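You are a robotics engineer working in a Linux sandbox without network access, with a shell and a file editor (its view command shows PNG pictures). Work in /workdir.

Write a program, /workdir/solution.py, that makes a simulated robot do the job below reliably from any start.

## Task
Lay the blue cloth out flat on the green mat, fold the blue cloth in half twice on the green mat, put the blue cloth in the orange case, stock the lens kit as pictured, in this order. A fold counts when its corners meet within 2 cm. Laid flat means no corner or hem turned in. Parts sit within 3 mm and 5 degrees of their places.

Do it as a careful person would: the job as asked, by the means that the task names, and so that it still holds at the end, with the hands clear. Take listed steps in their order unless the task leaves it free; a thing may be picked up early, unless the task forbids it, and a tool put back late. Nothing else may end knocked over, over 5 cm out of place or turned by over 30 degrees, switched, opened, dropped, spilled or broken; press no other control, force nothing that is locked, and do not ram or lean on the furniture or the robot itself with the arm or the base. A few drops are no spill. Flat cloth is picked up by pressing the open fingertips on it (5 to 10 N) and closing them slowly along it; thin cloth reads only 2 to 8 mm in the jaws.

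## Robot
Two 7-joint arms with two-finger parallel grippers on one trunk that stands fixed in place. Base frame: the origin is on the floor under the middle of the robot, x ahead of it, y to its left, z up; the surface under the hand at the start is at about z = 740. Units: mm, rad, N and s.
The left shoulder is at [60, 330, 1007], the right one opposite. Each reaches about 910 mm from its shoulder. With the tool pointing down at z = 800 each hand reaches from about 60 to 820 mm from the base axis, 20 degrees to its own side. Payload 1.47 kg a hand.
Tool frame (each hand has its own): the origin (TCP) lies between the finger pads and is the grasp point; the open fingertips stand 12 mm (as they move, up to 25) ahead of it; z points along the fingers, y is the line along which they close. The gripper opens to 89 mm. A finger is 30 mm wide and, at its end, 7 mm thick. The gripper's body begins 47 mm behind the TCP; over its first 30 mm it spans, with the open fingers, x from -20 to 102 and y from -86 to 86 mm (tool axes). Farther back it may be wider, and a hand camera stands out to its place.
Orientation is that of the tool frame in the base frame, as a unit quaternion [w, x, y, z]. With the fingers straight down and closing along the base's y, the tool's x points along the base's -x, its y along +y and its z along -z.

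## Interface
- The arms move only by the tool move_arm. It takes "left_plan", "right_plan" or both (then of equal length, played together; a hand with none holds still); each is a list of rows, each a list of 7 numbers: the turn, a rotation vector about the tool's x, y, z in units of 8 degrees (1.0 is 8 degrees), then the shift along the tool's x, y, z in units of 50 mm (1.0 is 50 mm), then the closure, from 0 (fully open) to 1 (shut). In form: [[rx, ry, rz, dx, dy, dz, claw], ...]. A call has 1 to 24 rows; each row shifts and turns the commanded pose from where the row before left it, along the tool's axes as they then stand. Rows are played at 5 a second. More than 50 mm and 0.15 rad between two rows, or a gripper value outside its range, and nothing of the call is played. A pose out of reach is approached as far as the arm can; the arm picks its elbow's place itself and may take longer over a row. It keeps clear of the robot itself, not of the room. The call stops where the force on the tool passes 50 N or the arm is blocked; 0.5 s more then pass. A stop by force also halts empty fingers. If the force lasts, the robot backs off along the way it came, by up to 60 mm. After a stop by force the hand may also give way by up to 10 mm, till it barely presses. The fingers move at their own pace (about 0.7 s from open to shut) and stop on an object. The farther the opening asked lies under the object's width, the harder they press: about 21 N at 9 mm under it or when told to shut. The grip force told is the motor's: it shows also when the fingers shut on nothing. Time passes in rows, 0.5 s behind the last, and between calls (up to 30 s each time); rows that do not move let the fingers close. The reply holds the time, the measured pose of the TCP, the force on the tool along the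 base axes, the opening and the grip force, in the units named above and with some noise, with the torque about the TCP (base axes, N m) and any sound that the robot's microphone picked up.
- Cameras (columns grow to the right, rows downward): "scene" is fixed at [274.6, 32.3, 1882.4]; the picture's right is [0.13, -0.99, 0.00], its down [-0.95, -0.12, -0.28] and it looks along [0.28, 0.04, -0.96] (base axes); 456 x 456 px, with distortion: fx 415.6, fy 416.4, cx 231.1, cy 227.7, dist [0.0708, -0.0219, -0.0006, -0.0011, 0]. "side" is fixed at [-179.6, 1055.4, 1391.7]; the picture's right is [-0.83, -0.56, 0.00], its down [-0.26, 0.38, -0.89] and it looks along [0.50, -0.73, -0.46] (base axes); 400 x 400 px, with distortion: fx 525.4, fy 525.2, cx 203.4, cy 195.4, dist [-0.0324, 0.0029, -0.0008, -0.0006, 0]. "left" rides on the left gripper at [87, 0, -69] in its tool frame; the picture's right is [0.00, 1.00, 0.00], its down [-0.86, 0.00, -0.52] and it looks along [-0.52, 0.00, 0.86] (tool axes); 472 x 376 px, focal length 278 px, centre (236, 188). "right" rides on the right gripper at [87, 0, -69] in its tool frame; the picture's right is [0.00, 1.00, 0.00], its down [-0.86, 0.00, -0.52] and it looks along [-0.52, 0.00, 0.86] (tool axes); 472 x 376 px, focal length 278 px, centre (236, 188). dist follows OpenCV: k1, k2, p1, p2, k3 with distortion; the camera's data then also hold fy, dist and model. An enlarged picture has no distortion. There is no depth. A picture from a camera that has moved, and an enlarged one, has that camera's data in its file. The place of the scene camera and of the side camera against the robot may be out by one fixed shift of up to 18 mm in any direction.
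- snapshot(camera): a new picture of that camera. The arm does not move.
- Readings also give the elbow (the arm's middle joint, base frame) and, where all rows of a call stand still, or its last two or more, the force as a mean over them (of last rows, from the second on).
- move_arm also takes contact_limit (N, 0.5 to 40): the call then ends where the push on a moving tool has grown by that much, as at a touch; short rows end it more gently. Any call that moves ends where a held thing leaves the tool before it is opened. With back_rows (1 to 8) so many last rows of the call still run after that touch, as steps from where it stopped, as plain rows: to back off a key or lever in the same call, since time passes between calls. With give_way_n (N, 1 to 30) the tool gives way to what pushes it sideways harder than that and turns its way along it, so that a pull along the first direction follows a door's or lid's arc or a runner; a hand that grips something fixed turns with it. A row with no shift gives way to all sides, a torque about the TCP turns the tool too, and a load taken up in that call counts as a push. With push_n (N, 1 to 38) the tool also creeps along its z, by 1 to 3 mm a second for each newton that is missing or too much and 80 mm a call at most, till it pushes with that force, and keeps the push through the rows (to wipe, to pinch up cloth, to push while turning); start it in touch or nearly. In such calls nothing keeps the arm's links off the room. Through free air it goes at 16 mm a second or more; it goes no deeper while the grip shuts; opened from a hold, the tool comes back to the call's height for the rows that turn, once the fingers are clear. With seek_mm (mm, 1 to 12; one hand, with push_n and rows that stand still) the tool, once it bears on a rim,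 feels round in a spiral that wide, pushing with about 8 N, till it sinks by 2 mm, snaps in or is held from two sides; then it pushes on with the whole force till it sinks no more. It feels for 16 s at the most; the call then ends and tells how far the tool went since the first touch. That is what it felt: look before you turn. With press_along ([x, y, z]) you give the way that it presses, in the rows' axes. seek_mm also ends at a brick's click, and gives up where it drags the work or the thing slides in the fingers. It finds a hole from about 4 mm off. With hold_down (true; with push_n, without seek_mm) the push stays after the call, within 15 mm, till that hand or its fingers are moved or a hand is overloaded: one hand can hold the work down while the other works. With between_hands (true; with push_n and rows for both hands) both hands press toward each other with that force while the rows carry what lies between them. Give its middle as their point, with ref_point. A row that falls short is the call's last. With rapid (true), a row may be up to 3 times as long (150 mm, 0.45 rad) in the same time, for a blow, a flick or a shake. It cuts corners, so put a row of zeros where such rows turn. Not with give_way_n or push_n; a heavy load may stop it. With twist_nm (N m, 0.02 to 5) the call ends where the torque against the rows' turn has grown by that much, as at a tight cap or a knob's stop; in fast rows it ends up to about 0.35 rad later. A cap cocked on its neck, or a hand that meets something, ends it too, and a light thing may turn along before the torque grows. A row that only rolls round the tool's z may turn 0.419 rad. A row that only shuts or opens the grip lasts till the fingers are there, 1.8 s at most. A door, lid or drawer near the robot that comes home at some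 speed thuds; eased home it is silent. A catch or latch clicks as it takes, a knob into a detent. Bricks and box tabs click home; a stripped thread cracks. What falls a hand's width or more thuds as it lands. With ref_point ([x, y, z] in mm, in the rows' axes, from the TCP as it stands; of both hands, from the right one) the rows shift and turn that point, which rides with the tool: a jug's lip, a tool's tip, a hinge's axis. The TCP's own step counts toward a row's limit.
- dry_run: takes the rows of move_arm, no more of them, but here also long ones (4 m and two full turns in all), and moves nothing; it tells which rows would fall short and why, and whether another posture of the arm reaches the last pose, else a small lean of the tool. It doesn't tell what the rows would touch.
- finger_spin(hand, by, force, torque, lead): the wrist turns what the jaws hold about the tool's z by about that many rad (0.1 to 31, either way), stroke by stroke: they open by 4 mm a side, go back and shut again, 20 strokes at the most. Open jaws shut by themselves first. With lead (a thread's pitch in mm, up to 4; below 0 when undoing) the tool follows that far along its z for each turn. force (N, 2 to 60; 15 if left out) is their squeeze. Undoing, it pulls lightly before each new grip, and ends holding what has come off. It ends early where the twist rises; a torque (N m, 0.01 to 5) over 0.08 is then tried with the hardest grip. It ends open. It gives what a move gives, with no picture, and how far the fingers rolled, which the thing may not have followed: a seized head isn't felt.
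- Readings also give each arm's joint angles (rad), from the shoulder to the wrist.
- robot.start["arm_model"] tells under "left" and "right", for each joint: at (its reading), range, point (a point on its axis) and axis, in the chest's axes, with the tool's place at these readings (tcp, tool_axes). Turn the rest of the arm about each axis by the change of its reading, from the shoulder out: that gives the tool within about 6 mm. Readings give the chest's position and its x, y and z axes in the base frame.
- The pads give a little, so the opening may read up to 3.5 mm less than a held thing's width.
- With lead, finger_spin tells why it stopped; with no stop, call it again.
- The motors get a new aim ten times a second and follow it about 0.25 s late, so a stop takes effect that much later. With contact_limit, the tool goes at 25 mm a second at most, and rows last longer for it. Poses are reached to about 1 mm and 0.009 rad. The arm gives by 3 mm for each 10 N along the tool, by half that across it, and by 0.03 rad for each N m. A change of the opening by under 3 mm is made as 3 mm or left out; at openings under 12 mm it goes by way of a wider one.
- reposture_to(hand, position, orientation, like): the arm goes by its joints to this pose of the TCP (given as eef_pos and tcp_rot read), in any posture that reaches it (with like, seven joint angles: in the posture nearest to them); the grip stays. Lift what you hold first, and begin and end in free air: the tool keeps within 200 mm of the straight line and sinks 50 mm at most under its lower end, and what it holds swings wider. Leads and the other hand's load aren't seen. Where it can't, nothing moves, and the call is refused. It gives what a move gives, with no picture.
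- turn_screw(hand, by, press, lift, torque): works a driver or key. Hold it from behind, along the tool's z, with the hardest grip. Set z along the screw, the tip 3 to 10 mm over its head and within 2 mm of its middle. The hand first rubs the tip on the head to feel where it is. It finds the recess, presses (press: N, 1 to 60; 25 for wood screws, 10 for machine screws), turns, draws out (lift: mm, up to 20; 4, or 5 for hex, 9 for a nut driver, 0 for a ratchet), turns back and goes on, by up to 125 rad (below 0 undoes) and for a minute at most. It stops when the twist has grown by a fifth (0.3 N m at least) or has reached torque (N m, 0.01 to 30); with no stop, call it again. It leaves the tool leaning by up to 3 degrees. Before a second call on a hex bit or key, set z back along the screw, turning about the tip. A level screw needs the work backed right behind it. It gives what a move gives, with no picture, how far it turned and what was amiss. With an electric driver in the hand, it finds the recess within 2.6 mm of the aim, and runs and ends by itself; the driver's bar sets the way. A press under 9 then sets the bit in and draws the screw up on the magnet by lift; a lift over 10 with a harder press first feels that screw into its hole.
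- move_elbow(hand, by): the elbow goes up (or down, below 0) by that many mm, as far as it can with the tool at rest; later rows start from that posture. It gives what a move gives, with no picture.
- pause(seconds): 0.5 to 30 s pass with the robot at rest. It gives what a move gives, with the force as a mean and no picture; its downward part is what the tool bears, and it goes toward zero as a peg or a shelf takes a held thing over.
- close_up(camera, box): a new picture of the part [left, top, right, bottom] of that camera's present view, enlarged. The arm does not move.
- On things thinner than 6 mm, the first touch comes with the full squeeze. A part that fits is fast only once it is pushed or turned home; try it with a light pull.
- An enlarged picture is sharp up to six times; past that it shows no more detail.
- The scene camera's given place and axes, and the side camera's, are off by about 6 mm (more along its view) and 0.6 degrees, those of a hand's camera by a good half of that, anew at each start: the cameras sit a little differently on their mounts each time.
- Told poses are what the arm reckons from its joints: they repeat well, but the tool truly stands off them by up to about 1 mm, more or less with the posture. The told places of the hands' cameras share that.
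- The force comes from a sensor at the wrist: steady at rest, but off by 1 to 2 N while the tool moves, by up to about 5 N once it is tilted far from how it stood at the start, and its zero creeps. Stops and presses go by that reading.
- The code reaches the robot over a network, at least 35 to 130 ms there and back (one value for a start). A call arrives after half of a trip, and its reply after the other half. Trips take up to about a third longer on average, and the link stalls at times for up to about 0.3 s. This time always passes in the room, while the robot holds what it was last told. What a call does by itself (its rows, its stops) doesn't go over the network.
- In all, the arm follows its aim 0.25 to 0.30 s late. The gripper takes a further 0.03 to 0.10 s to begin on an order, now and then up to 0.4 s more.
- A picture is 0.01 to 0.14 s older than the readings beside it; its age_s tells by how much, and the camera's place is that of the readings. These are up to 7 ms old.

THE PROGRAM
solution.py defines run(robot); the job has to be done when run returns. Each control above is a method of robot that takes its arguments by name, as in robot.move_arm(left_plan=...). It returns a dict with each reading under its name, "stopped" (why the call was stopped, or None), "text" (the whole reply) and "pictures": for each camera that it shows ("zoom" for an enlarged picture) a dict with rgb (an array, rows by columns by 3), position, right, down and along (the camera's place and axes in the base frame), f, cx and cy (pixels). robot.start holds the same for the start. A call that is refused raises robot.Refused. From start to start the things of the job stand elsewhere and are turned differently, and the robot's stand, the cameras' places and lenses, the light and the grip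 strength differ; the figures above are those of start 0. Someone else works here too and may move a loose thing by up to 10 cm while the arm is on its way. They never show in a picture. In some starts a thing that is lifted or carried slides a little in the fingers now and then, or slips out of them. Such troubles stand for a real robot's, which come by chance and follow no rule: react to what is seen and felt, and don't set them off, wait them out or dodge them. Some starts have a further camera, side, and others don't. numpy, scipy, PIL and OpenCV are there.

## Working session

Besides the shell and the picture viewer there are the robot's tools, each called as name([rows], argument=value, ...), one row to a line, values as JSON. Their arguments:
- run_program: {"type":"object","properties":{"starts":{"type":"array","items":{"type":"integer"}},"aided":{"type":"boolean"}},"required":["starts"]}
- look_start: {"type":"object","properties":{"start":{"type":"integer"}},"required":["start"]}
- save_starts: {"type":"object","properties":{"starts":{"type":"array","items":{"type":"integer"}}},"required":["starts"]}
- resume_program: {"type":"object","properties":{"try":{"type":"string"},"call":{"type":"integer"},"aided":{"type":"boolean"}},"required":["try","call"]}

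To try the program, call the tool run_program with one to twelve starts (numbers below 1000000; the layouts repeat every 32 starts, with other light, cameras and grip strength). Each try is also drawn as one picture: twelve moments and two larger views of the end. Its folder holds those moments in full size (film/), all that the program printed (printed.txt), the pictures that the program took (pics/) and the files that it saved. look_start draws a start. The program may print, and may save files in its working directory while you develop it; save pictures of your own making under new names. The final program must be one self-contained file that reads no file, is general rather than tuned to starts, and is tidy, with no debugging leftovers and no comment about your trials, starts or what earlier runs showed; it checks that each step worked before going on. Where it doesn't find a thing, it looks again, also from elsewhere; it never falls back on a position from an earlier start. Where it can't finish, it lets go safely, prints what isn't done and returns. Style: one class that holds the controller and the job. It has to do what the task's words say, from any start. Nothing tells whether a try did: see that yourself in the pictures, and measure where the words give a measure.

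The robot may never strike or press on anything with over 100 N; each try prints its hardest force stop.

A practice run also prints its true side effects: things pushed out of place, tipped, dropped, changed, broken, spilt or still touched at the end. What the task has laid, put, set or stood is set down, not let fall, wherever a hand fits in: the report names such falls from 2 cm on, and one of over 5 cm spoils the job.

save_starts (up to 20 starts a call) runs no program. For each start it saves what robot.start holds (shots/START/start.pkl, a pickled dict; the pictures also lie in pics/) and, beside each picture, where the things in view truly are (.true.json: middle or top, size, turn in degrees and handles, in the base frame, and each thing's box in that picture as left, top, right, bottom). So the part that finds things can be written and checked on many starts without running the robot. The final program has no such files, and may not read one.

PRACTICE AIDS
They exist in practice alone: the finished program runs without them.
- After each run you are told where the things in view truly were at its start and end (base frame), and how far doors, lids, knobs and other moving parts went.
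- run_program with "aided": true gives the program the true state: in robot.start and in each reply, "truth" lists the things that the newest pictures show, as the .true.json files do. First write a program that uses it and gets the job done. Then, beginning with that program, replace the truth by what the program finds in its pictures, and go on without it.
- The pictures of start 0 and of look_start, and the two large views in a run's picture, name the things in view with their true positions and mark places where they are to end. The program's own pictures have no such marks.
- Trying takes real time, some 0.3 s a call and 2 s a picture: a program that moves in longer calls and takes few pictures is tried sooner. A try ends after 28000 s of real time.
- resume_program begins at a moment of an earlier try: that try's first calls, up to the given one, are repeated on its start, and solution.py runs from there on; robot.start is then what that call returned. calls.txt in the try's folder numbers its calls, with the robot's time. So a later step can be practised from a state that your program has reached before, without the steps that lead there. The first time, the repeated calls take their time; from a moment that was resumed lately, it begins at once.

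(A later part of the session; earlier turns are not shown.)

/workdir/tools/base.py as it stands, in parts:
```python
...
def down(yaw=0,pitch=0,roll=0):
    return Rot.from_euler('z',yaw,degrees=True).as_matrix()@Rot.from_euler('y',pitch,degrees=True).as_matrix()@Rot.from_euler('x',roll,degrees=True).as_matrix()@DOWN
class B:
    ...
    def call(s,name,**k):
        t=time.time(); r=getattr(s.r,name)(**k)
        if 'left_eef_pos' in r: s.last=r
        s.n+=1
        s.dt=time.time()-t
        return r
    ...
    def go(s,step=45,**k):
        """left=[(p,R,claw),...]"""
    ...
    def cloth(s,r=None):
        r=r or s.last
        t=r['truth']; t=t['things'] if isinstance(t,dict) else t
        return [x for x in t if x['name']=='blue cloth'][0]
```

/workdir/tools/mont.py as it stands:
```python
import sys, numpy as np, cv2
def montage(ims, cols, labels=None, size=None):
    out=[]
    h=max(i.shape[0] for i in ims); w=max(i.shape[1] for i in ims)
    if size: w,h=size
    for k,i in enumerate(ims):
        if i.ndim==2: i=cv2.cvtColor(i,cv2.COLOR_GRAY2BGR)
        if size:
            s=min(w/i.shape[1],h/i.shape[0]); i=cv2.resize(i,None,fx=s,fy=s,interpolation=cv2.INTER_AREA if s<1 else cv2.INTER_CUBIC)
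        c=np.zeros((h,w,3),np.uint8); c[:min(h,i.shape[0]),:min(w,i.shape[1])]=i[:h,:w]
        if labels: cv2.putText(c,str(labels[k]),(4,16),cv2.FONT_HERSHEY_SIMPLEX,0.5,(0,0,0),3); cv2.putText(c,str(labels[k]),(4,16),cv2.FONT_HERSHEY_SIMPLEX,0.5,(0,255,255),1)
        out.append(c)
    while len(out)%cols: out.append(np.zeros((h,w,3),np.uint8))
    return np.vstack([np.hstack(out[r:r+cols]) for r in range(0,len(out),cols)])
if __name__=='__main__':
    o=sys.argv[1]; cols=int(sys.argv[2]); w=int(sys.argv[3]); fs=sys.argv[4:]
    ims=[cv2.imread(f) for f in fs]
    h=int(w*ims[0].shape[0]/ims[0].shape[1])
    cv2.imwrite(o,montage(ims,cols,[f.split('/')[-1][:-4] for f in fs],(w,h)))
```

View /workdir/view/a.png

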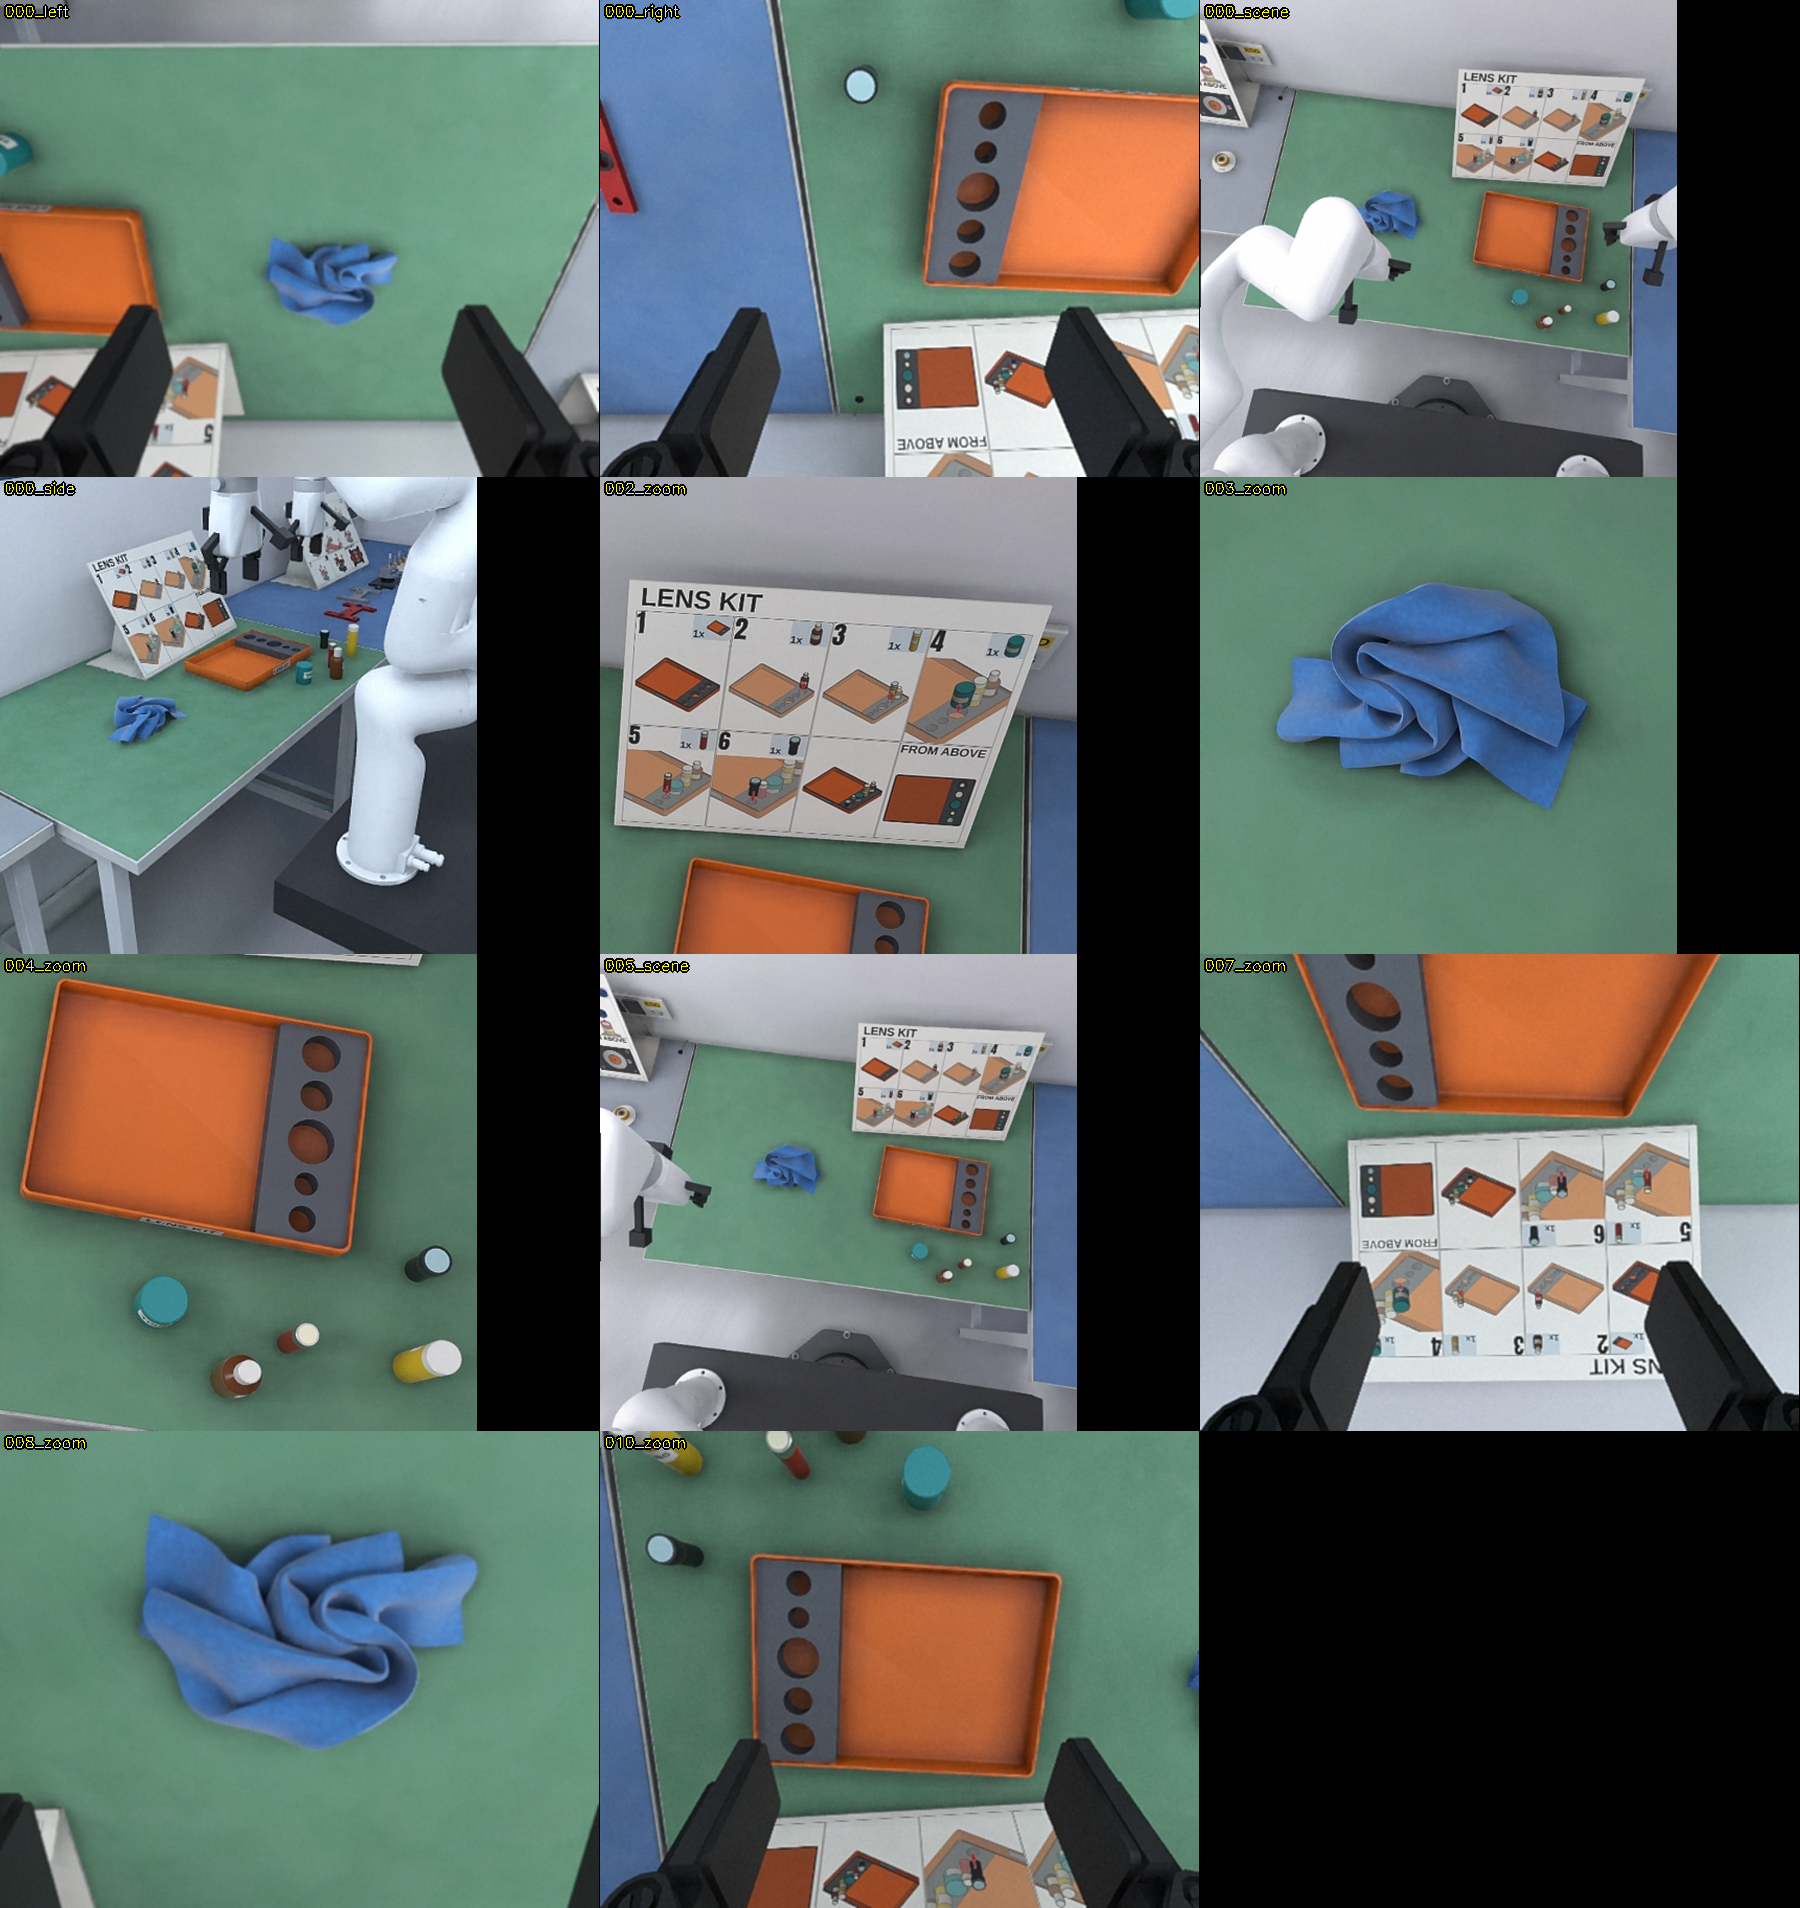

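```bash
cd /workdir; cat >> tools/base.py <<'E'
    def proj(s,pic,P):
        d=np.array(P,float)-pic['position']; z=d@pic['along']
        return np.array([pic['cx']+pic['f']*(d@pic['right'])/z,pic['cy']+pic['f']*(d@pic['down'])/z]),z
    def zoom(s,cam,P,size):
        if not hasattr(s,'cams'):
            s.cams={}
        if cam not in s.cams: s.cams[cam]=s.r.start['pictures'][cam] if cam in s.r.start.get('pictures',{}) else s.call('snapshot',camera=cam)['pictures'][cam]
        pic=s.cams[cam]; c,z=s.proj(pic,P); h=size/2*pic['f']/z; H,W=pic['rgb'].shape[:2]
        c=np.clip(c,h,W-h)
        r=s.call('close_up',camera=cam,box=[int(c[0]-h),int(c[1]-h),int(c[0]+h),int(c[1]+h)])
        try: c=s.cloth(r); print('   cloth',c['own_corners'],c['lies_open'],c['top_z'])
        except Exception as e: pass
        return r
    def still(s,h,claws,**k):
        r=s.call('move_arm',**{h+'_plan':[[0,0,0,0,0,0,float(c)] for c in claws]},**k); s.claw[h]=float(claws[-1])
        print('still t=%.1f real=%.1f'%(r['time'],s.dt),r['stopped'],r[h+'_eef_pos'],r[h+'_contact_force'],r[h+'_width'],r[h+'_grasp_force'],r['text'].split('time:')[0])
        return r
E
cat > exp.py <<'E'
def run(robot):
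    b=B(robot)
    r=b.go(left=([560,200,950],down(90)),right=([450,-450,1100],down()))
    print(r['left_joint angles'])
    r=b.call('close_up',camera='scene',box=[300,95,376,171])
    r=b.call('close_up',camera='scene',box=[345,85,421,161])
    r=b.call('close_up',camera='scene',box=[240,105,316,181])
    r=b.go(left=([592,152,775],down(90),0.55))
    r=b.call('snapshot',camera='left')
    r=b.go(left=([592,152,745],down(90),0.55),contact_limit=4,step=10); print(r['left_eef_pos'])
    b.still('left',[.55]*3+list(np.linspace(.55,1,10))+[1,1],push_n=7)
    r=b.call('snapshot',camera='left')
    b.zoom('side',[600,200,780],250)
    b.go(left=([592,170,850],down(90)),step=25)
    b.zoom('side',[600,200,830],350)
    b.go(left=([560,250,1000],down(90)),step=25)
    b.zoom('side',[560,250,900],500)
    b.go(left=([560,250,1250],down(90)),step=25)
    b.zoom('side',[560,250,1050],550)
    r=b.call('snapshot',camera='left')
    b.call('pause',seconds=2); print(b.dt)
    b.zoom('side',[560,250,1050],550)
    b.zoom('scene',[560,250,1050],550)
E
cat tools/base.py exp.py > solution.py
```

```text
(no output)
```

run_program(starts=[0], aided=true)

```text
start 0: the program ran to its end; ended at 21 s after 20 calls; force stops 0; side effects: none; picture: runs/004_start0/film.png
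truly, at the start (base frame, mm): blue cloth middle [642.0, 220.0, 762.0], its own corners [[654.0, 307.0, 742.0], [592.0, 231.0, 741.0], [580.0, 141.0, 741.0], [684.0, 220.0, 741.0]], 19% lying open; green mat top [675.0, 55.0, 740.0], turned 90.0 degrees; orange case top [632.0, -132.0, 744.0], turned 87.0 degrees; lens kit case middle [629.0, -170.0, 754.0], turned -93.0 degrees; lens fluid bottle middle [407.0, -216.0, 778.0], turned -12.0 degrees; swab tube middle [437.0, -364.0, 781.0], turned 64.0 degrees; tissue pot middle [460.0, -151.0, 763.0], turned -72.0 degrees; pen torch middle [444.0, -263.0, 772.0], turned -169.0 degrees; pocket microscope middle [520.0, -369.0, 764.0], turned -96.0 degrees; leaflet middle [883.0, -145.0, 873.0], turned -87.0 degrees; guide frame middle [585.0, -670.0, 745.0], turned -94.0 degrees
truly, at the end (base frame, mm): blue cloth middle [641.0, 217.0, 759.0], its own corners [[654.0, 307.0, 742.0], [592.0, 232.0, 741.0], [577.0, 147.0, 741.0], [686.0, 222.0, 741.0]], 20% lying open; green mat top [675.0, 55.0, 740.0], turned 90.0 degrees; orange case top [632.0, -132.0, 744.0], turned 87.0 degrees; lens kit case middle [629.0, -170.0, 754.0], turned -93.0 degrees; lens fluid bottle middle [407.0, -216.0, 778.0], turned -12.0 degrees; swab tube middle [437.0, -364.0, 781.0], turned 64.0 degrees; tissue pot middle [460.0, -151.0, 763.0], turned -72.0 degrees; pen torch middle [444.0, -263.0, 772.0], turned -169.0 degrees; pocket microscope middle [520.0, -369.0, 764.0], turned -96.0 degrees; guide frame middle [585.0, -670.0, 745.0], turned -94.0 degrees
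go 12 rows t=3.1 real=1.6 None ('left', [0.1, -0.1, -0.5], np.float64(0.2), [0.1, 0.1, -0.2], 88.7) ('right', [0.1, -0.6, 0.2], np.float64(0.3), [0.2, 0.0, -0.2], 88.7) []
[0.52, 0.178, -0.286, 1.881, 0.058, 1.091, -1.358]
go 5 rows t=5.1 real=2.2 None ('left', [1.4, 0.0, 1.0], np.float64(0.4), [0.6, 0.2, 0.6], 39.7) []
go 4 rows t=6.7 real=3.1 stopped in row 3 (left hand): the force on the tool changed by as much as was asked; the commanded pose now lies on the row's line, as far along as the tool got ('left', [0.7, -0.1, 20.8], np.float64(0.4), [0.0, 0.1, 0.7], 39.7) []
[592.7, 151.9, 765.8]
still t=11.5 real=10.9 None [594.5, 151.3, 765.6] [0.4, 0.0, 7.6] 0.0 15.6 
   cloth [[654.0, 307.0, 741.0], [592.0, 232.0, 741.0], [590.0, 141.0, 740.0], [686.0, 222.0, 741.0]] 0.19 796.0
go 4 rows t=12.8 real=2.1 stopped in row 3 (left hand): the held thing left the tool; the commanded pose is now the measured one ('left', [-1.6, -7.6, -42.3], np.float64(0.4), [0.3, 0.2, -0.1], 0.0) []
   cloth [[654.0, 307.0, 742.0], [592.0, 232.0, 741.0], [577.0, 147.0, 741.0], [686.0, 222.0, 741.0]] 0.2 796.0
go 9 rows t=15.3 real=1.4 None ('left', [-0.7, 0.5, 0.1], np.float64(0.3), [-0.1, 0.0, -0.4], 0.0) []
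   cloth [[654.0, 307.0, 742.0], [592.0, 232.0, 741.0], [577.0, 147.0, 741.0], [686.0, 222.0, 741.0]] 0.2 796.0
go 10 rows t=18.2 real=1.7 None ('left', [0.0, -0.9, -4.5], np.float64(0.5), [0.5, 0.1, -0.4], 0.0) []
   cloth [[654.0, 307.0, 742.0], [592.0, 232.0, 741.0], [577.0, 147.0, 741.0], [686.0, 222.0, 741.0]] 0.2 796.0
1.303288221359253
   cloth [[654.0, 307.0, 742.0], [592.0, 232.0, 741.0], [577.0, 147.0, 741.0], [686.0, 222.0, 741.0]] 0.2 796.0
   cloth [[654.0, 307.0, 742.0], [592.0, 232.0, 741.0], [577.0, 147.0, 741.0], [686.0, 222.0, 741.0]] 0.2 796.0
```

```bash
cd /workdir; R=$(ls -d runs/* | tail -1); python3 tools/mont.py view/a.png 4 450 $(ls $R/pics/*.png | tail -n +5)
```

```text
(no output)
```

View /workdir/view/a.png

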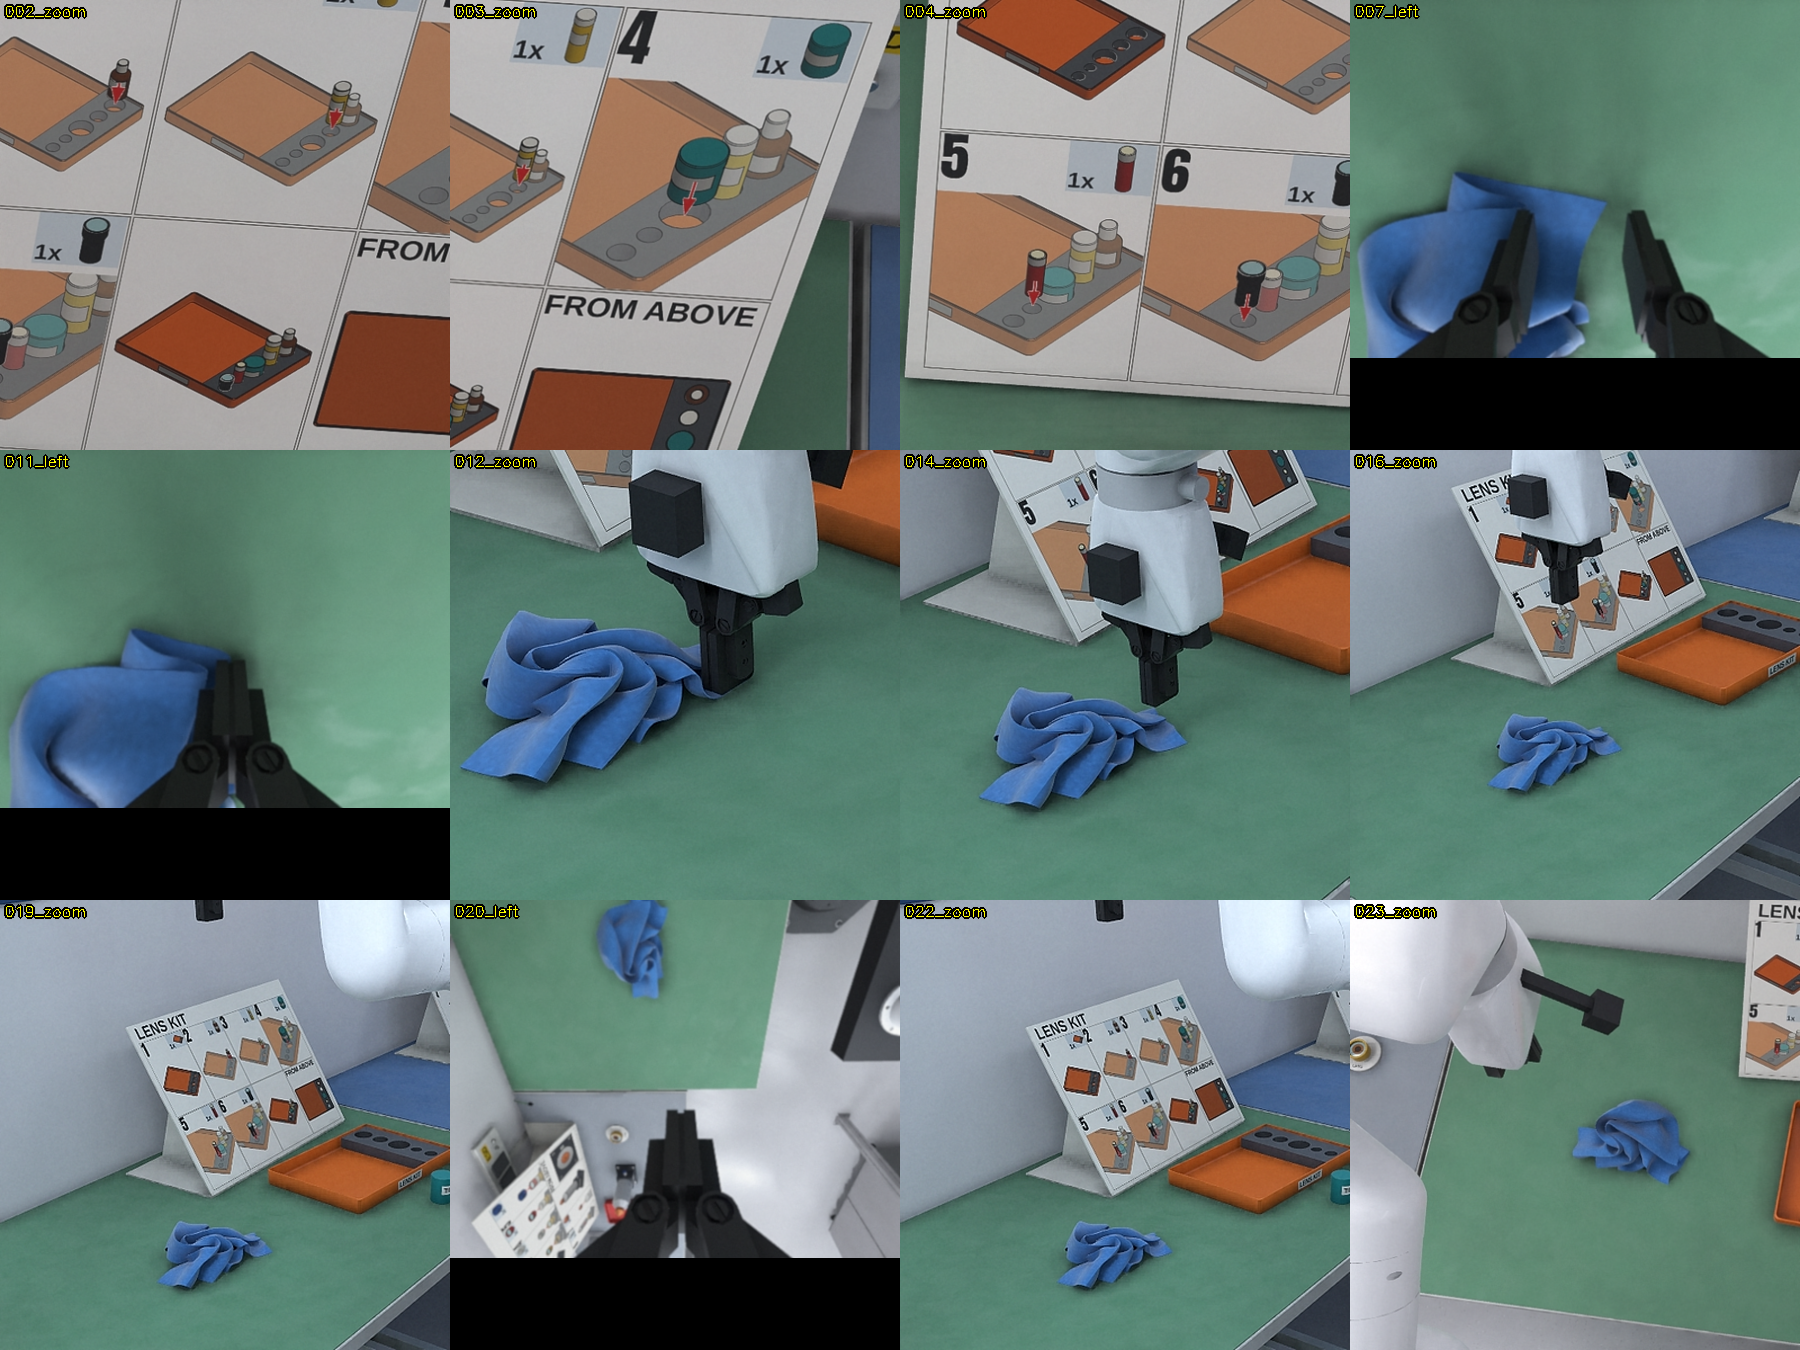

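```bash
cd /workdir; cat > exp.py <<'E'
def run(robot):
    b=B(robot)
    r=b.go(left=([560,200,950],down(110)),right=([450,-450,1100],down()))
    r=b.go(left=([605,158,780],down(110),0.65))
    r=b.call('snapshot',camera='left')
    r=b.go(left=([605,158,745],down(110),0.65),contact_limit=4,step=10); print(r['left_eef_pos'])
    b.still('left',[.65]*3+list(np.linspace(.65,1,8))+[1,1],push_n=7)
    r=b.call('snapshot',camera='left')
    b.zoom('side',[600,200,780],250)
    b.go(left=([592,170,850],down(90)),step=25)
    b.zoom('side',[600,200,830],350)
    b.go(left=([560,250,1000],down(90)),step=25)
    b.zoom('side',[560,250,900],500)
    b.go(left=([500,250,1200],down(90)),step=25)
    b.zoom('side',[500,250,1000],550)
    r=b.call('snapshot',camera='left')
    b.call('pause',seconds=2); print(b.dt)
    b.zoom('side',[500,250,1000],550)
    b.zoom('scene',[500,250,1000],550)
E
cat tools/base.py exp.py > solution.py
```

```text
(no output)
```

run_program(starts=[0], aided=true)

```text
start 0: the program ran to its end; ended at 25 s after 17 calls; force stops 0; side effects: lk cloth is still touched; picture: runs/005_start0/film.png
truly, at the start (base frame, mm): blue cloth middle [642.0, 220.0, 762.0], its own corners [[654.0, 307.0, 742.0], [592.0, 231.0, 741.0], [580.0, 141.0, 741.0], [684.0, 220.0, 741.0]], 19% lying open; green mat top [675.0, 55.0, 740.0], turned 90.0 degrees; orange case top [632.0, -132.0, 744.0], turned 87.0 degrees; lens kit case middle [629.0, -170.0, 754.0], turned -93.0 degrees; lens fluid bottle middle [407.0, -216.0, 778.0], turned -12.0 degrees; swab tube middle [437.0, -364.0, 781.0], turned 64.0 degrees; tissue pot middle [460.0, -151.0, 763.0], turned -72.0 degrees; pen torch middle [444.0, -263.0, 772.0], turned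 -169.0 degrees; pocket microscope middle [520.0, -369.0, 764.0], turned -96.0 degrees; leaflet middle [883.0, -145.0, 873.0], turned -87.0 degrees; guide frame middle [585.0, -670.0, 745.0], turned -94.0 degrees
truly, at the end (base frame, mm): blue cloth middle [502.0, 267.0, 994.0], its own corners [[471.0, 320.0, 807.0], [483.0, 253.0, 965.0], [492.0, 271.0, 1176.0], [474.0, 249.0, 899.0]], 10% lying open; green mat top [675.0, 55.0, 740.0], turned 90.0 degrees; orange case top [632.0, -132.0, 744.0], turned 87.0 degrees; lens kit case middle [629.0, -170.0, 754.0], turned -93.0 degrees; lens fluid bottle middle [407.0, -216.0, 778.0], turned -12.0 degrees; swab tube middle [437.0, -364.0, 781.0], turned 64.0 degrees; tissue pot middle [460.0, -151.0, 763.0], turned -72.0 degrees; pen torch middle [444.0, -263.0, 772.0], turned -169.0 degrees; pocket microscope middle [520.0, -369.0, 764.0], turned -96.0 degrees; guide frame middle [585.0, -670.0, 745.0], turned -94.0 degrees
go 14 rows t=3.4 real=1.7 None ('left', [0.1, 0.2, 0.7], np.float64(0.3), [0.1, 0.2, 0.0], 88.7) ('right', [-0.5, -0.3, 0.2], np.float64(0.1), [-0.1, 0.0, 0.5], 88.7) []
go 5 rows t=5.1 real=1.9 None ('left', [0.3, 0.0, -1.0], np.float64(0.3), [0.5, 0.1, 0.3], 30.7) []
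go 4 rows t=6.7 real=3.7 stopped in row 3 (left hand): the force on the tool changed by as much as was asked; the commanded pose now lies on the row's line, as far along as the tool got ('left', [0.1, -0.5, 23.4], np.float64(0.2), [0.1, -0.2, 0.8], 30.7) []
[605.1, 157.5, 768.4]
still t=15.2 real=17.0 None [607.6, 158.5, 767.0] [1.5, 1.0, 6.8] 4.0 2.0 
   cloth [[654.0, 309.0, 742.0], [592.0, 230.0, 741.0], [594.0, 160.0, 741.0], [685.0, 221.0, 741.0]] 0.19 797.0
go 4 rows t=16.8 real=4.9 None ('left', [-2.7, -0.6, -5.7], np.float64(1.0), [0.3, 0.2, -0.6], 1.9) []
   cloth [[665.0, 299.0, 741.0], [590.0, 240.0, 741.0], [580.0, 190.0, 819.0], [704.0, 230.0, 741.0]] 0.21 833.0
go 8 rows t=19.1 real=7.7 None ('left', [-0.8, -1.0, -0.3], np.float64(0.2), [0.2, 0.2, -0.5], 1.9) []
   cloth [[643.0, 279.0, 744.0], [525.0, 249.0, 764.0], [551.0, 271.0, 974.0], [629.0, 235.0, 741.0]] 0.11 989.0
go 9 rows t=21.7 real=6.1 None ('left', [0.1, -0.5, -0.4], np.float64(0.2), [0.3, -0.1, -0.7], 1.9) []
   cloth [[463.0, 308.0, 807.0], [468.0, 256.0, 964.0], [491.0, 271.0, 1176.0], [476.0, 235.0, 900.0]] 0.11 1189.0
4.100900650024414
   cloth [[473.0, 322.0, 807.0], [483.0, 255.0, 965.0], [492.0, 271.0, 1176.0], [473.0, 252.0, 899.0]] 0.1 1189.0
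   cloth [[471.0, 320.0, 807.0], [483.0, 254.0, 965.0], [492.0, 271.0, 1176.0], [474.0, 250.0, 899.0]] 0.1 1189.0
```

```bash
cd /workdir; R=$(ls -d runs/* | tail -1); python3 tools/mont.py view/a.png 5 360 $(ls $R/pics/*.png | tail -n +5)
```

```text
(no output)
```

View /workdir/view/a.png

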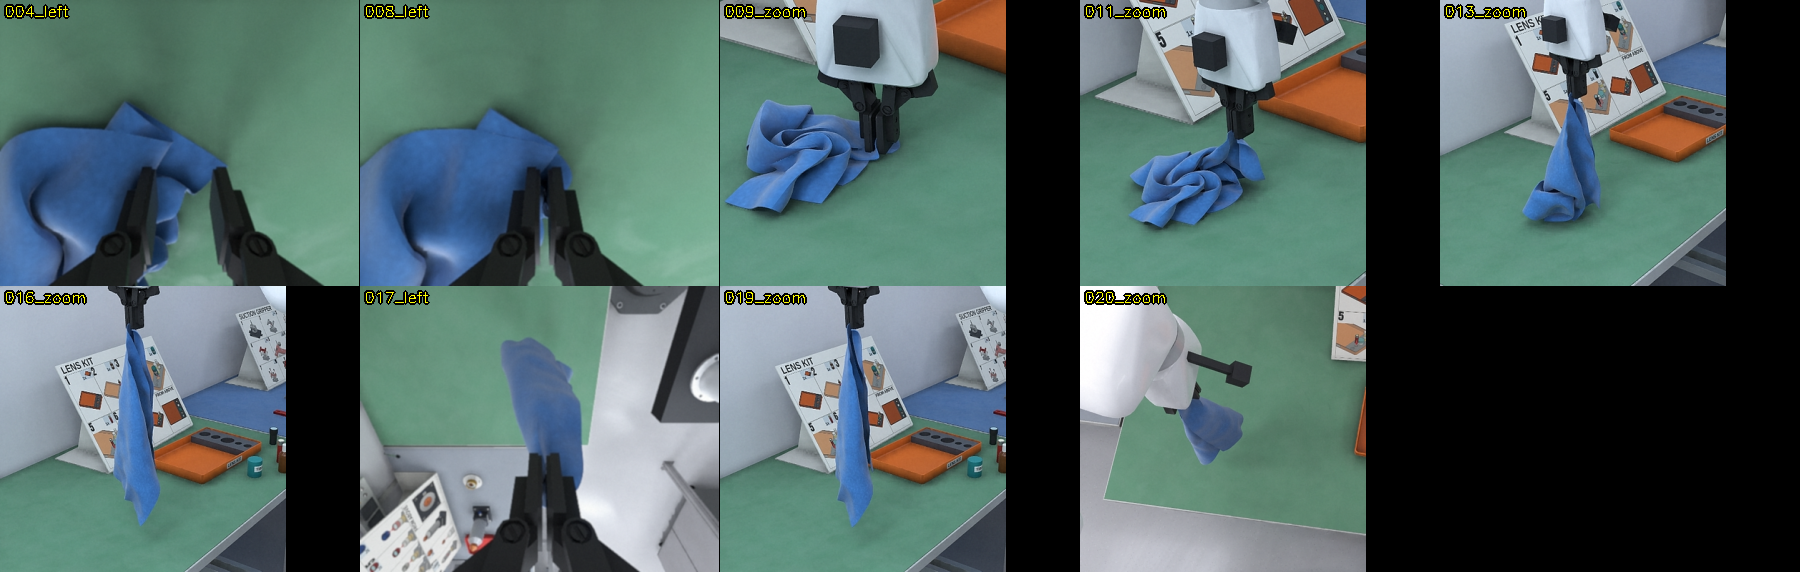

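```bash
cd /workdir; cat > tools/kin.py <<'E'
import numpy as np
from scipy.spatial.transform import Rotation as Rot
class Arm:
    def __init__(s,m,chest):
        s.at=np.array(m['at']); s.rng=np.array(m['range']); s.pt=np.array(m['point'])+chest; s.ax=np.array(m['axis']); s.ax/=np.linalg.norm(s.ax,axis=1)[:,None]
        s.tcp=np.array(m['tcp'])+chest; s.R=np.array(m['tool_axes']).T
    def fk(s,q):
        R=np.eye(3); t=np.zeros(3); P=[];A=[]
        for i in range(7):
            p=R@s.pt[i]+t; a=R@s.ax[i]; P.append(p);A.append(a)
            D=Rot.from_rotvec(a*(q[i]-s.at[i])).as_matrix(); R=D@R; t=D@(t-p)+p
        return R@s.tcp+t,R@s.R,np.array(P),np.array(A)
    def ik(s,p,R,q0):
        q=np.array(q0,float)
        for it in range(60):
            t,Q,P,A=s.fk(q); e=np.r_[(p-t)/300,Rot.from_matrix(R@Q.T).as_rotvec()]
            if np.linalg.norm(e)<1e-4: break
            J=np.vstack([np.cross(A,t-P).T/300,A.T]); d=J.T@np.linalg.solve(J@J.T+1e-3*np.eye(6),e)
            q=np.clip(q+d*min(1,.4/np.abs(d).max()),s.rng[:,0],s.rng[:,1])
        return q,np.linalg.norm(e)*300
E
python3 - <<'E'
import sys; sys.path.insert(0,'tools')
from kin import *; from base import *
np.set_printoptions(precision=2,suppress=True,linewidth=150)
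for k in range(0,36):
    st=pickle.load(open(f'shots/{k}/start.pkl','rb'))
    print(k,st['left_eef_pos'],np.array(st['left_joint angles']),st['right_eef_pos'],np.array(st['right_joint angles']),np.array(st['left_tcp_rot']),np.array(st['right_tcp_rot'])) if k%3==0 else 0
st=pickle.load(open(f'shots/0/start.pkl','rb'))
for h in('left','right'):
    a=Arm(st['arm_model'][h],np.array(st['chest position']))
    t,R,P,A=a.fk(np.zeros(7)); print(h,t,R,P,A,sep='\n')
    print(a.ik(np.array([450,330 if h=='left' else -330,1050]),down(180),[0,0,0,1.5,0,1.5,0]))
E
```

```text
0 [425.8, 180.9, 1074.6] [ 0.68 -0.29 -0.25  2.02 -0.07  1.4  -2.69] [570.1, -337.1, 997.8] [ 1.91 -0.72 -1.53  1.77 -0.73  1.45 -2.64] [0. 0. 1. 0.] [ 0.  0.  1. -0.]
3 [435.9, 157.0, 1005.4] [ 0.69 -0.21 -0.24  2.15 -0.06  1.2  -2.67] [602.2, -254.6, 988.9] [-0.9   0.74  1.45  1.62 -0.74  1.45 -2.53] [0. 0. 1. 0.] [0. 0. 1. 0.]
6 [376.8, 105.8, 1070.1] [ 0.77 -0.31 -0.13  2.06 -0.04  1.39 -2.49] [398.2, -234.3, 1072.4] [ 1.34 -0.67 -0.76  2.13 -0.44  1.54 -2.42] [0. 0. 1. 0.] [ 0. -0.  1.  0.]
9 [444.3, 128.8, 1052.2] [ 1.02 -0.18 -0.49  1.96 -0.08  1.34 -2.59] [406.4, -220.0, 1035.8] [ 1.37 -0.63 -0.81  2.2  -0.45  1.42 -2.41] [0. 0. 1. 0.] [ 0. -0.  1. -0.]
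12 [381.2, 87.4, 1066.3] [ 0.87 -0.27 -0.19  2.03 -0.05  1.38 -2.45] [393.4, -333.8, 1067.9] [ 1.03 -0.73 -0.71  2.19 -0.46  1.55 -2.68] [0. 0. 1. 0.] [ 0. -0.  1. -0.]
15 [410.8, 212.7, 1088.8] [ 0.93 -0.42 -0.48  2.05 -0.19  1.47 -2.63] [421.8, -190.9, 1060.9] [ 1.43 -0.52 -0.83  2.07 -0.38  1.45 -2.43] [ 0. -0.  1.  0.] [0. 0. 1. 0.]
18 [437.4, 151.1, 1031.1] [ 0.7  -0.21 -0.23  2.07 -0.05  1.27 -2.65] [411.9, -210.5, 1089.2] [ 1.41 -0.58 -0.79  2.03 -0.4   1.55 -2.42] [0. 0. 1. 0.] [ 0. -0.  1.  0.]
21 [488.9, 215.2, 983.9] [ 1.81 -0.59 -1.3   2.06 -0.59  1.3  -2.41] [442.8, -134.4, 1014.0] [ 1.02 -0.18 -0.5   2.08 -0.09  1.23 -2.59] [0. 0. 1. 0.] [ 0. -0.  1.  0.]
24 [455.2, 84.8, 1045.9] [ 0.5  -0.05  0.05  1.87  0.    1.32 -2.59] [431.7, -240.7, 1089.0] [ 1.44 -0.61 -0.87  2.   -0.45  1.57 -2.48] [ 0. -0.  1.  0.] [0. 0. 1. 0.]
27 [386.5, 65.6, 1053.1] [ 0.58 -0.2   0.09  2.01  0.02  1.33 -2.48] [408.0, -218.1, 1049.4] [ 1.37 -0.62 -0.8   2.16 -0.43  1.45 -2.42] [ 0. -0.  1.  0.] [ 0. -0.  1. -0.]
30 [388.2, 51.5, 1051.0] [ 0.63 -0.17  0.07  1.98  0.01  1.33 -2.45] [375.3, -270.7, 1089.2] [ 1.28 -0.8  -0.69  2.15 -0.48  1.65 -2.43] [ 0.  0.  1. -0.] [0. 0. 1. 0.]
33 [369.6, 129.3, 1082.0] [ 1.06 -0.41 -0.39  2.08 -0.15  1.45 -2.42] [486.0, -268.2, 990.2] [ 1.37 -0.35 -1.1   2.12 -0.34  1.21 -2.72] [-0. -0.  1. -0.] [0. 0. 1. 0.]
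left
[ -40.89  329.98 1889.46]
[[-1. -0.  0.]
 [ 0. -1. -0.]
 [ 0. -0.  1.]]
[[  59.9   329.9  1007.2 ]
 [  59.9   329.9  1007.2 ]
 [  59.88  329.94 1300.22]
 [ 112.41  329.91 1300.23]
 [  34.99  329.93 1642.72]
 [  34.99  329.93 1642.72]
 [ -40.94  329.91 1739.66]]
[[ 0.  0. -1.]
 [ 0.  1.  0.]
 [ 0.  0. -1.]
 [ 0.  1.  0.]
 [ 0.  0. -1.]
 [ 0.  1.  0.]
 [-0.  0. -1.]]
(array([-0.  , -0.3 ,  0.  ,  2.11, -0.  ,  1.33, -0.  ]), np.float64(0.013710400652726017))
right
[ -41.17 -330.04 1889.56]
[[-1.  0. -0.]
 [-0. -1.  0.]
 [-0.  0.  1.]]
[[  59.9  -330.1  1007.2 ]
 [  59.9  -330.1  1007.2 ]
 [  59.89 -330.07 1300.14]
 [ 112.39 -330.05 1300.19]
 [  34.82 -330.05 1642.71]
 [  34.82 -330.05 1642.71]
 [ -41.18 -330.02 1739.76]]
[[ 0.  0.  1.]
 [ 0.  1.  0.]
 [-0.  0.  1.]
 [ 0.  1. -0.]
 [-0.  0.  1.]
 [ 0.  1. -0.]
 [-0.  0.  1.]]
(array([ 0.  , -0.3 ,  0.  ,  2.11,  0.  ,  1.33,  0.  ]), np.float64(0.013748337818450708))
```

```bash
cd /workdir; cat > tools/base.py <<'E'
import time, pickle, json
import numpy as np, cv2
from scipy.spatial.transform import Rotation as Rot
np.set_printoptions(precision=1,suppress=True,linewidth=200)
def quat2R(q): return Rot.from_quat([q[1],q[2],q[3],q[0]]).as_matrix()
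def R2quat(R):
    q=Rot.from_matrix(R).as_quat(); return [float(x) for x in (q[3],q[0],q[1],q[2])]
def ori(yaw,tilt=0):
    a,t=np.radians([yaw,tilt]); x=np.array([np.cos(a)*np.cos(t),np.sin(a)*np.cos(t),np.sin(t)]); z=np.array([np.cos(a)*np.sin(t),np.sin(a)*np.sin(t),-np.cos(t)])
    return np.c_[x,np.cross(z,x),z]
def u(a): return np.array([np.cos(np.radians(a)),np.sin(np.radians(a))])
def ang(v): return np.degrees(np.arctan2(v[1],v[0]))
def wrap(a,p=360): return (a+p/2)%p-p/2
SH={'left':np.array([60,330.]),'right':np.array([60,-330.])}
def az(h,p): return ang(np.array(p[:2])-SH[h])
def tip(tilt): return np.array([-13. if tilt>3 else 0,0,25])
def tcp(p,yaw,tilt): return np.array(p,float)-ori(yaw,tilt)@tip(tilt)
class B:
    def __init__(s,robot):
        s.r=robot; s.last=robot.start; s.cams={}
        if 'left_eef_pos' not in s.last: s.call('pause',seconds=.5)
        s.claw={h:(0. if s.last[h+'_width']>80 else 1. if s.last[h+'_width']<12 else 1-s.last[h+'_width']/89) for h in('left','right')}
    def pos(s,h): return np.array(s.last[h+'_eef_pos'],float)
    def rot(s,h): return quat2R(s.last[h+'_tcp_rot'])
    def yt(s,h):
        R=s.rot(h); y=ang(R[:,1])+90; a=az(h,s.pos(h)); return a+wrap(y-a), np.degrees(np.arcsin(R[2,0]))
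    def call(s,name,**k):
        t=time.time(); r=getattr(s.r,name)(**k)
        if 'left_eef_pos' in r: s.last=r
        s.dt=time.time()-t
        return r
    def home(s):
        for h,sg in(('left',1),('right',-1)):
            r=s.call('reposture_to',hand=h,position=[450,330*sg,1080],orientation=R2quat(ori(0)),like=[0,-.3,0,2,0,1.4,0]); print(r['time'],s.dt,r[h+'_joint angles'])
    def go(s,step=45,quiet=False,**k):
        """left=[(p,yaw,tilt,claw),...]"""
        W={h:k.pop(h) for h in('left','right') if h in k}
        W={h:([w] if isinstance(w,tuple) else w) for h,w in W.items()}
        cur={h:np.r_[s.pos(h),s.yt(h)] for h in W}; plans={h:[] for h in W}; last={h:(s.pos(h),s.rot(h)) for h in W}
        steps=step if isinstance(step,list) else [step]*99
        for i in range(len(next(iter(W.values())))):
            tg={}; n=1
            for h in W:
                w=tuple(W[h][i])+(None,)*4; t=cur[h].copy()
                if w[0] is not None: t[:3]=w[0]
                if w[1] is not None: t[3]=w[1]
                if w[2] is not None: t[4]=w[2]
                if w[3] is not None: s.claw[h]=w[3]
                tg[h]=t; d=t-cur[h]; n=max(n,int(np.ceil(np.linalg.norm(d[:3])/steps[i])),int(np.ceil(np.linalg.norm(d[3:])/7.5)))
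            for h in W:
                for j in range(1,n+1):
                    t=cur[h]+(tg[h]-cur[h])*j/n; p,R=last[h]; R1=ori(*t[3:])
                    plans[h].append([float(x) for x in (*(Rot.from_matrix(R.T@R1).as_rotvec()/np.radians(8)),*(R.T@(t[:3]-p)/50),s.claw[h])]); last[h]=(t[:3],R1)
                cur[h]=tg[h]
        N=len(next(iter(plans.values()))); dt=0
        for i in range(0,N,24):
            r=s.call('move_arm',**{h+'_plan':plans[h][i:i+24] for h in W},**k); dt+=s.dt
            if r['stopped']: break
        if not quiet: print('go %d t=%.1f r=%.0f'%(N,r['time'],dt),(r['stopped'] or '')[:70],*['%s e%s %.1f F%s w%.1f'%(h[0],s.pos(h)-cur[h][:3],np.degrees(Rot.from_matrix(last[h][1].T@s.rot(h)).magnitude()),r[h+'_contact_force'],r[h+'_width']) for h in W])
        return r
    def truth(s,name,r=None):
        r=r or s.last
        return [x for x in r['truth'] if x['name']==name][0]
    def cloth(s,r=None): return s.truth('blue cloth',r)
    def proj(s,pic,P):
        d=np.array(P,float)-pic['position']; z=d@pic['along']
        return np.array([pic['cx']+pic['f']*(d@pic['right'])/z,pic['cy']+pic['f']*(d@pic['down'])/z]),z
    def zoom(s,cam,P,size):
        if cam not in s.cams: s.cams[cam]=s.r.start['pictures'][cam] if cam in s.r.start.get('pictures',{}) else s.call('snapshot',camera=cam)['pictures'][cam]
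        pic=s.cams[cam]; c,z=s.proj(pic,P); h=size/2*pic['f']/z; H,W=pic['rgb'].shape[:2]
        c=np.clip(c,h,W-h)
        r=s.call('close_up',camera=cam,box=[int(c[0]-h),int(c[1]-h),int(c[0]+h),int(c[1]+h)])
        try: c=s.c=s.cloth(r); s.C=np.array(c['own_corners']); print('   cloth',s.C.astype(int).tolist(),c['lies_open'],c['top_z'])
        except Exception as e: pass
        return r
    def still(s,h,claws,**k):
        r=s.call('move_arm',**{h+'_plan':[[0,0,0,0,0,0,float(c)] for c in claws]},**k); s.claw[h]=float(claws[-1])
        print('still t=%.1f r=%.0f'%(r['time'],s.dt),r['stopped'],r[h+'_eef_pos'],r[h+'_contact_force'],'w',r[h+'_width'],r[h+'_grasp_force'],r['text'].split('time:')[0])
        return r
    def pinch(s,h,p,yaw,tilt=0,w=30,force=7,n=4,z=758,high=850):
        c=1-w/89
        s.go(**{h:[(tcp([*p[:2],high],yaw,tilt),yaw,tilt,c),(tcp([*p[:2],z],yaw,tilt),)]},quiet=True)
        s.go(**{h:(tcp([*p[:2],730],yaw,tilt),)},contact_limit=3,step=10)
        return s.still(h,[c]*2+list(np.linspace(c,1,n+1)[1:])+[1],push_n=force)
E
cat > exp.py <<'E'
def run(robot):
    b=B(robot); b.home()
    mat=np.array(b.truth('green mat',robot.start)['top']); 
    cen=np.array(b.cloth(robot.start)['centre'])
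    b.zoom('scene',cen,300)
    C=b.C; d=np.linalg.norm(C[:,:2]-cen[:2],axis=1)-2*(C[:,2]-741); i=np.argmax(d)
    v=cen[:2]-C[i,:2]; v/=np.linalg.norm(v); p=C[i,:2]+24*v
    yaw=az('left',p)+wrap(ang(v)+90-az('left',p),180)
    print('corner',i,C[i],yaw)
    b.pinch('left',p,yaw,0,30)
    b.call('snapshot',camera='left')
    y0=mat[1]+170
    b.go(left=[([*p,900],),([540,y0,1215],0,0)],step=35)
    b.call('pause',seconds=1)
    b.zoom('side',[540,y0,1000],550)
    b.go(left=[([540,y0,1150],),([540,y0+380,830],90,0)],step=30)
    b.zoom('scene',[540,y0+150,760],550)
    b.zoom('side',[540,y0+150,760],550)
    print(b.last['left_joint angles'])
    r=b.go(right=[([500,y0-50,1050],40,30)]); print(b.last['right_joint angles'])
    b.call('snapshot',camera='right')
E
cat tools/base.py exp.py > solution.py
```

```text
(no output)
```

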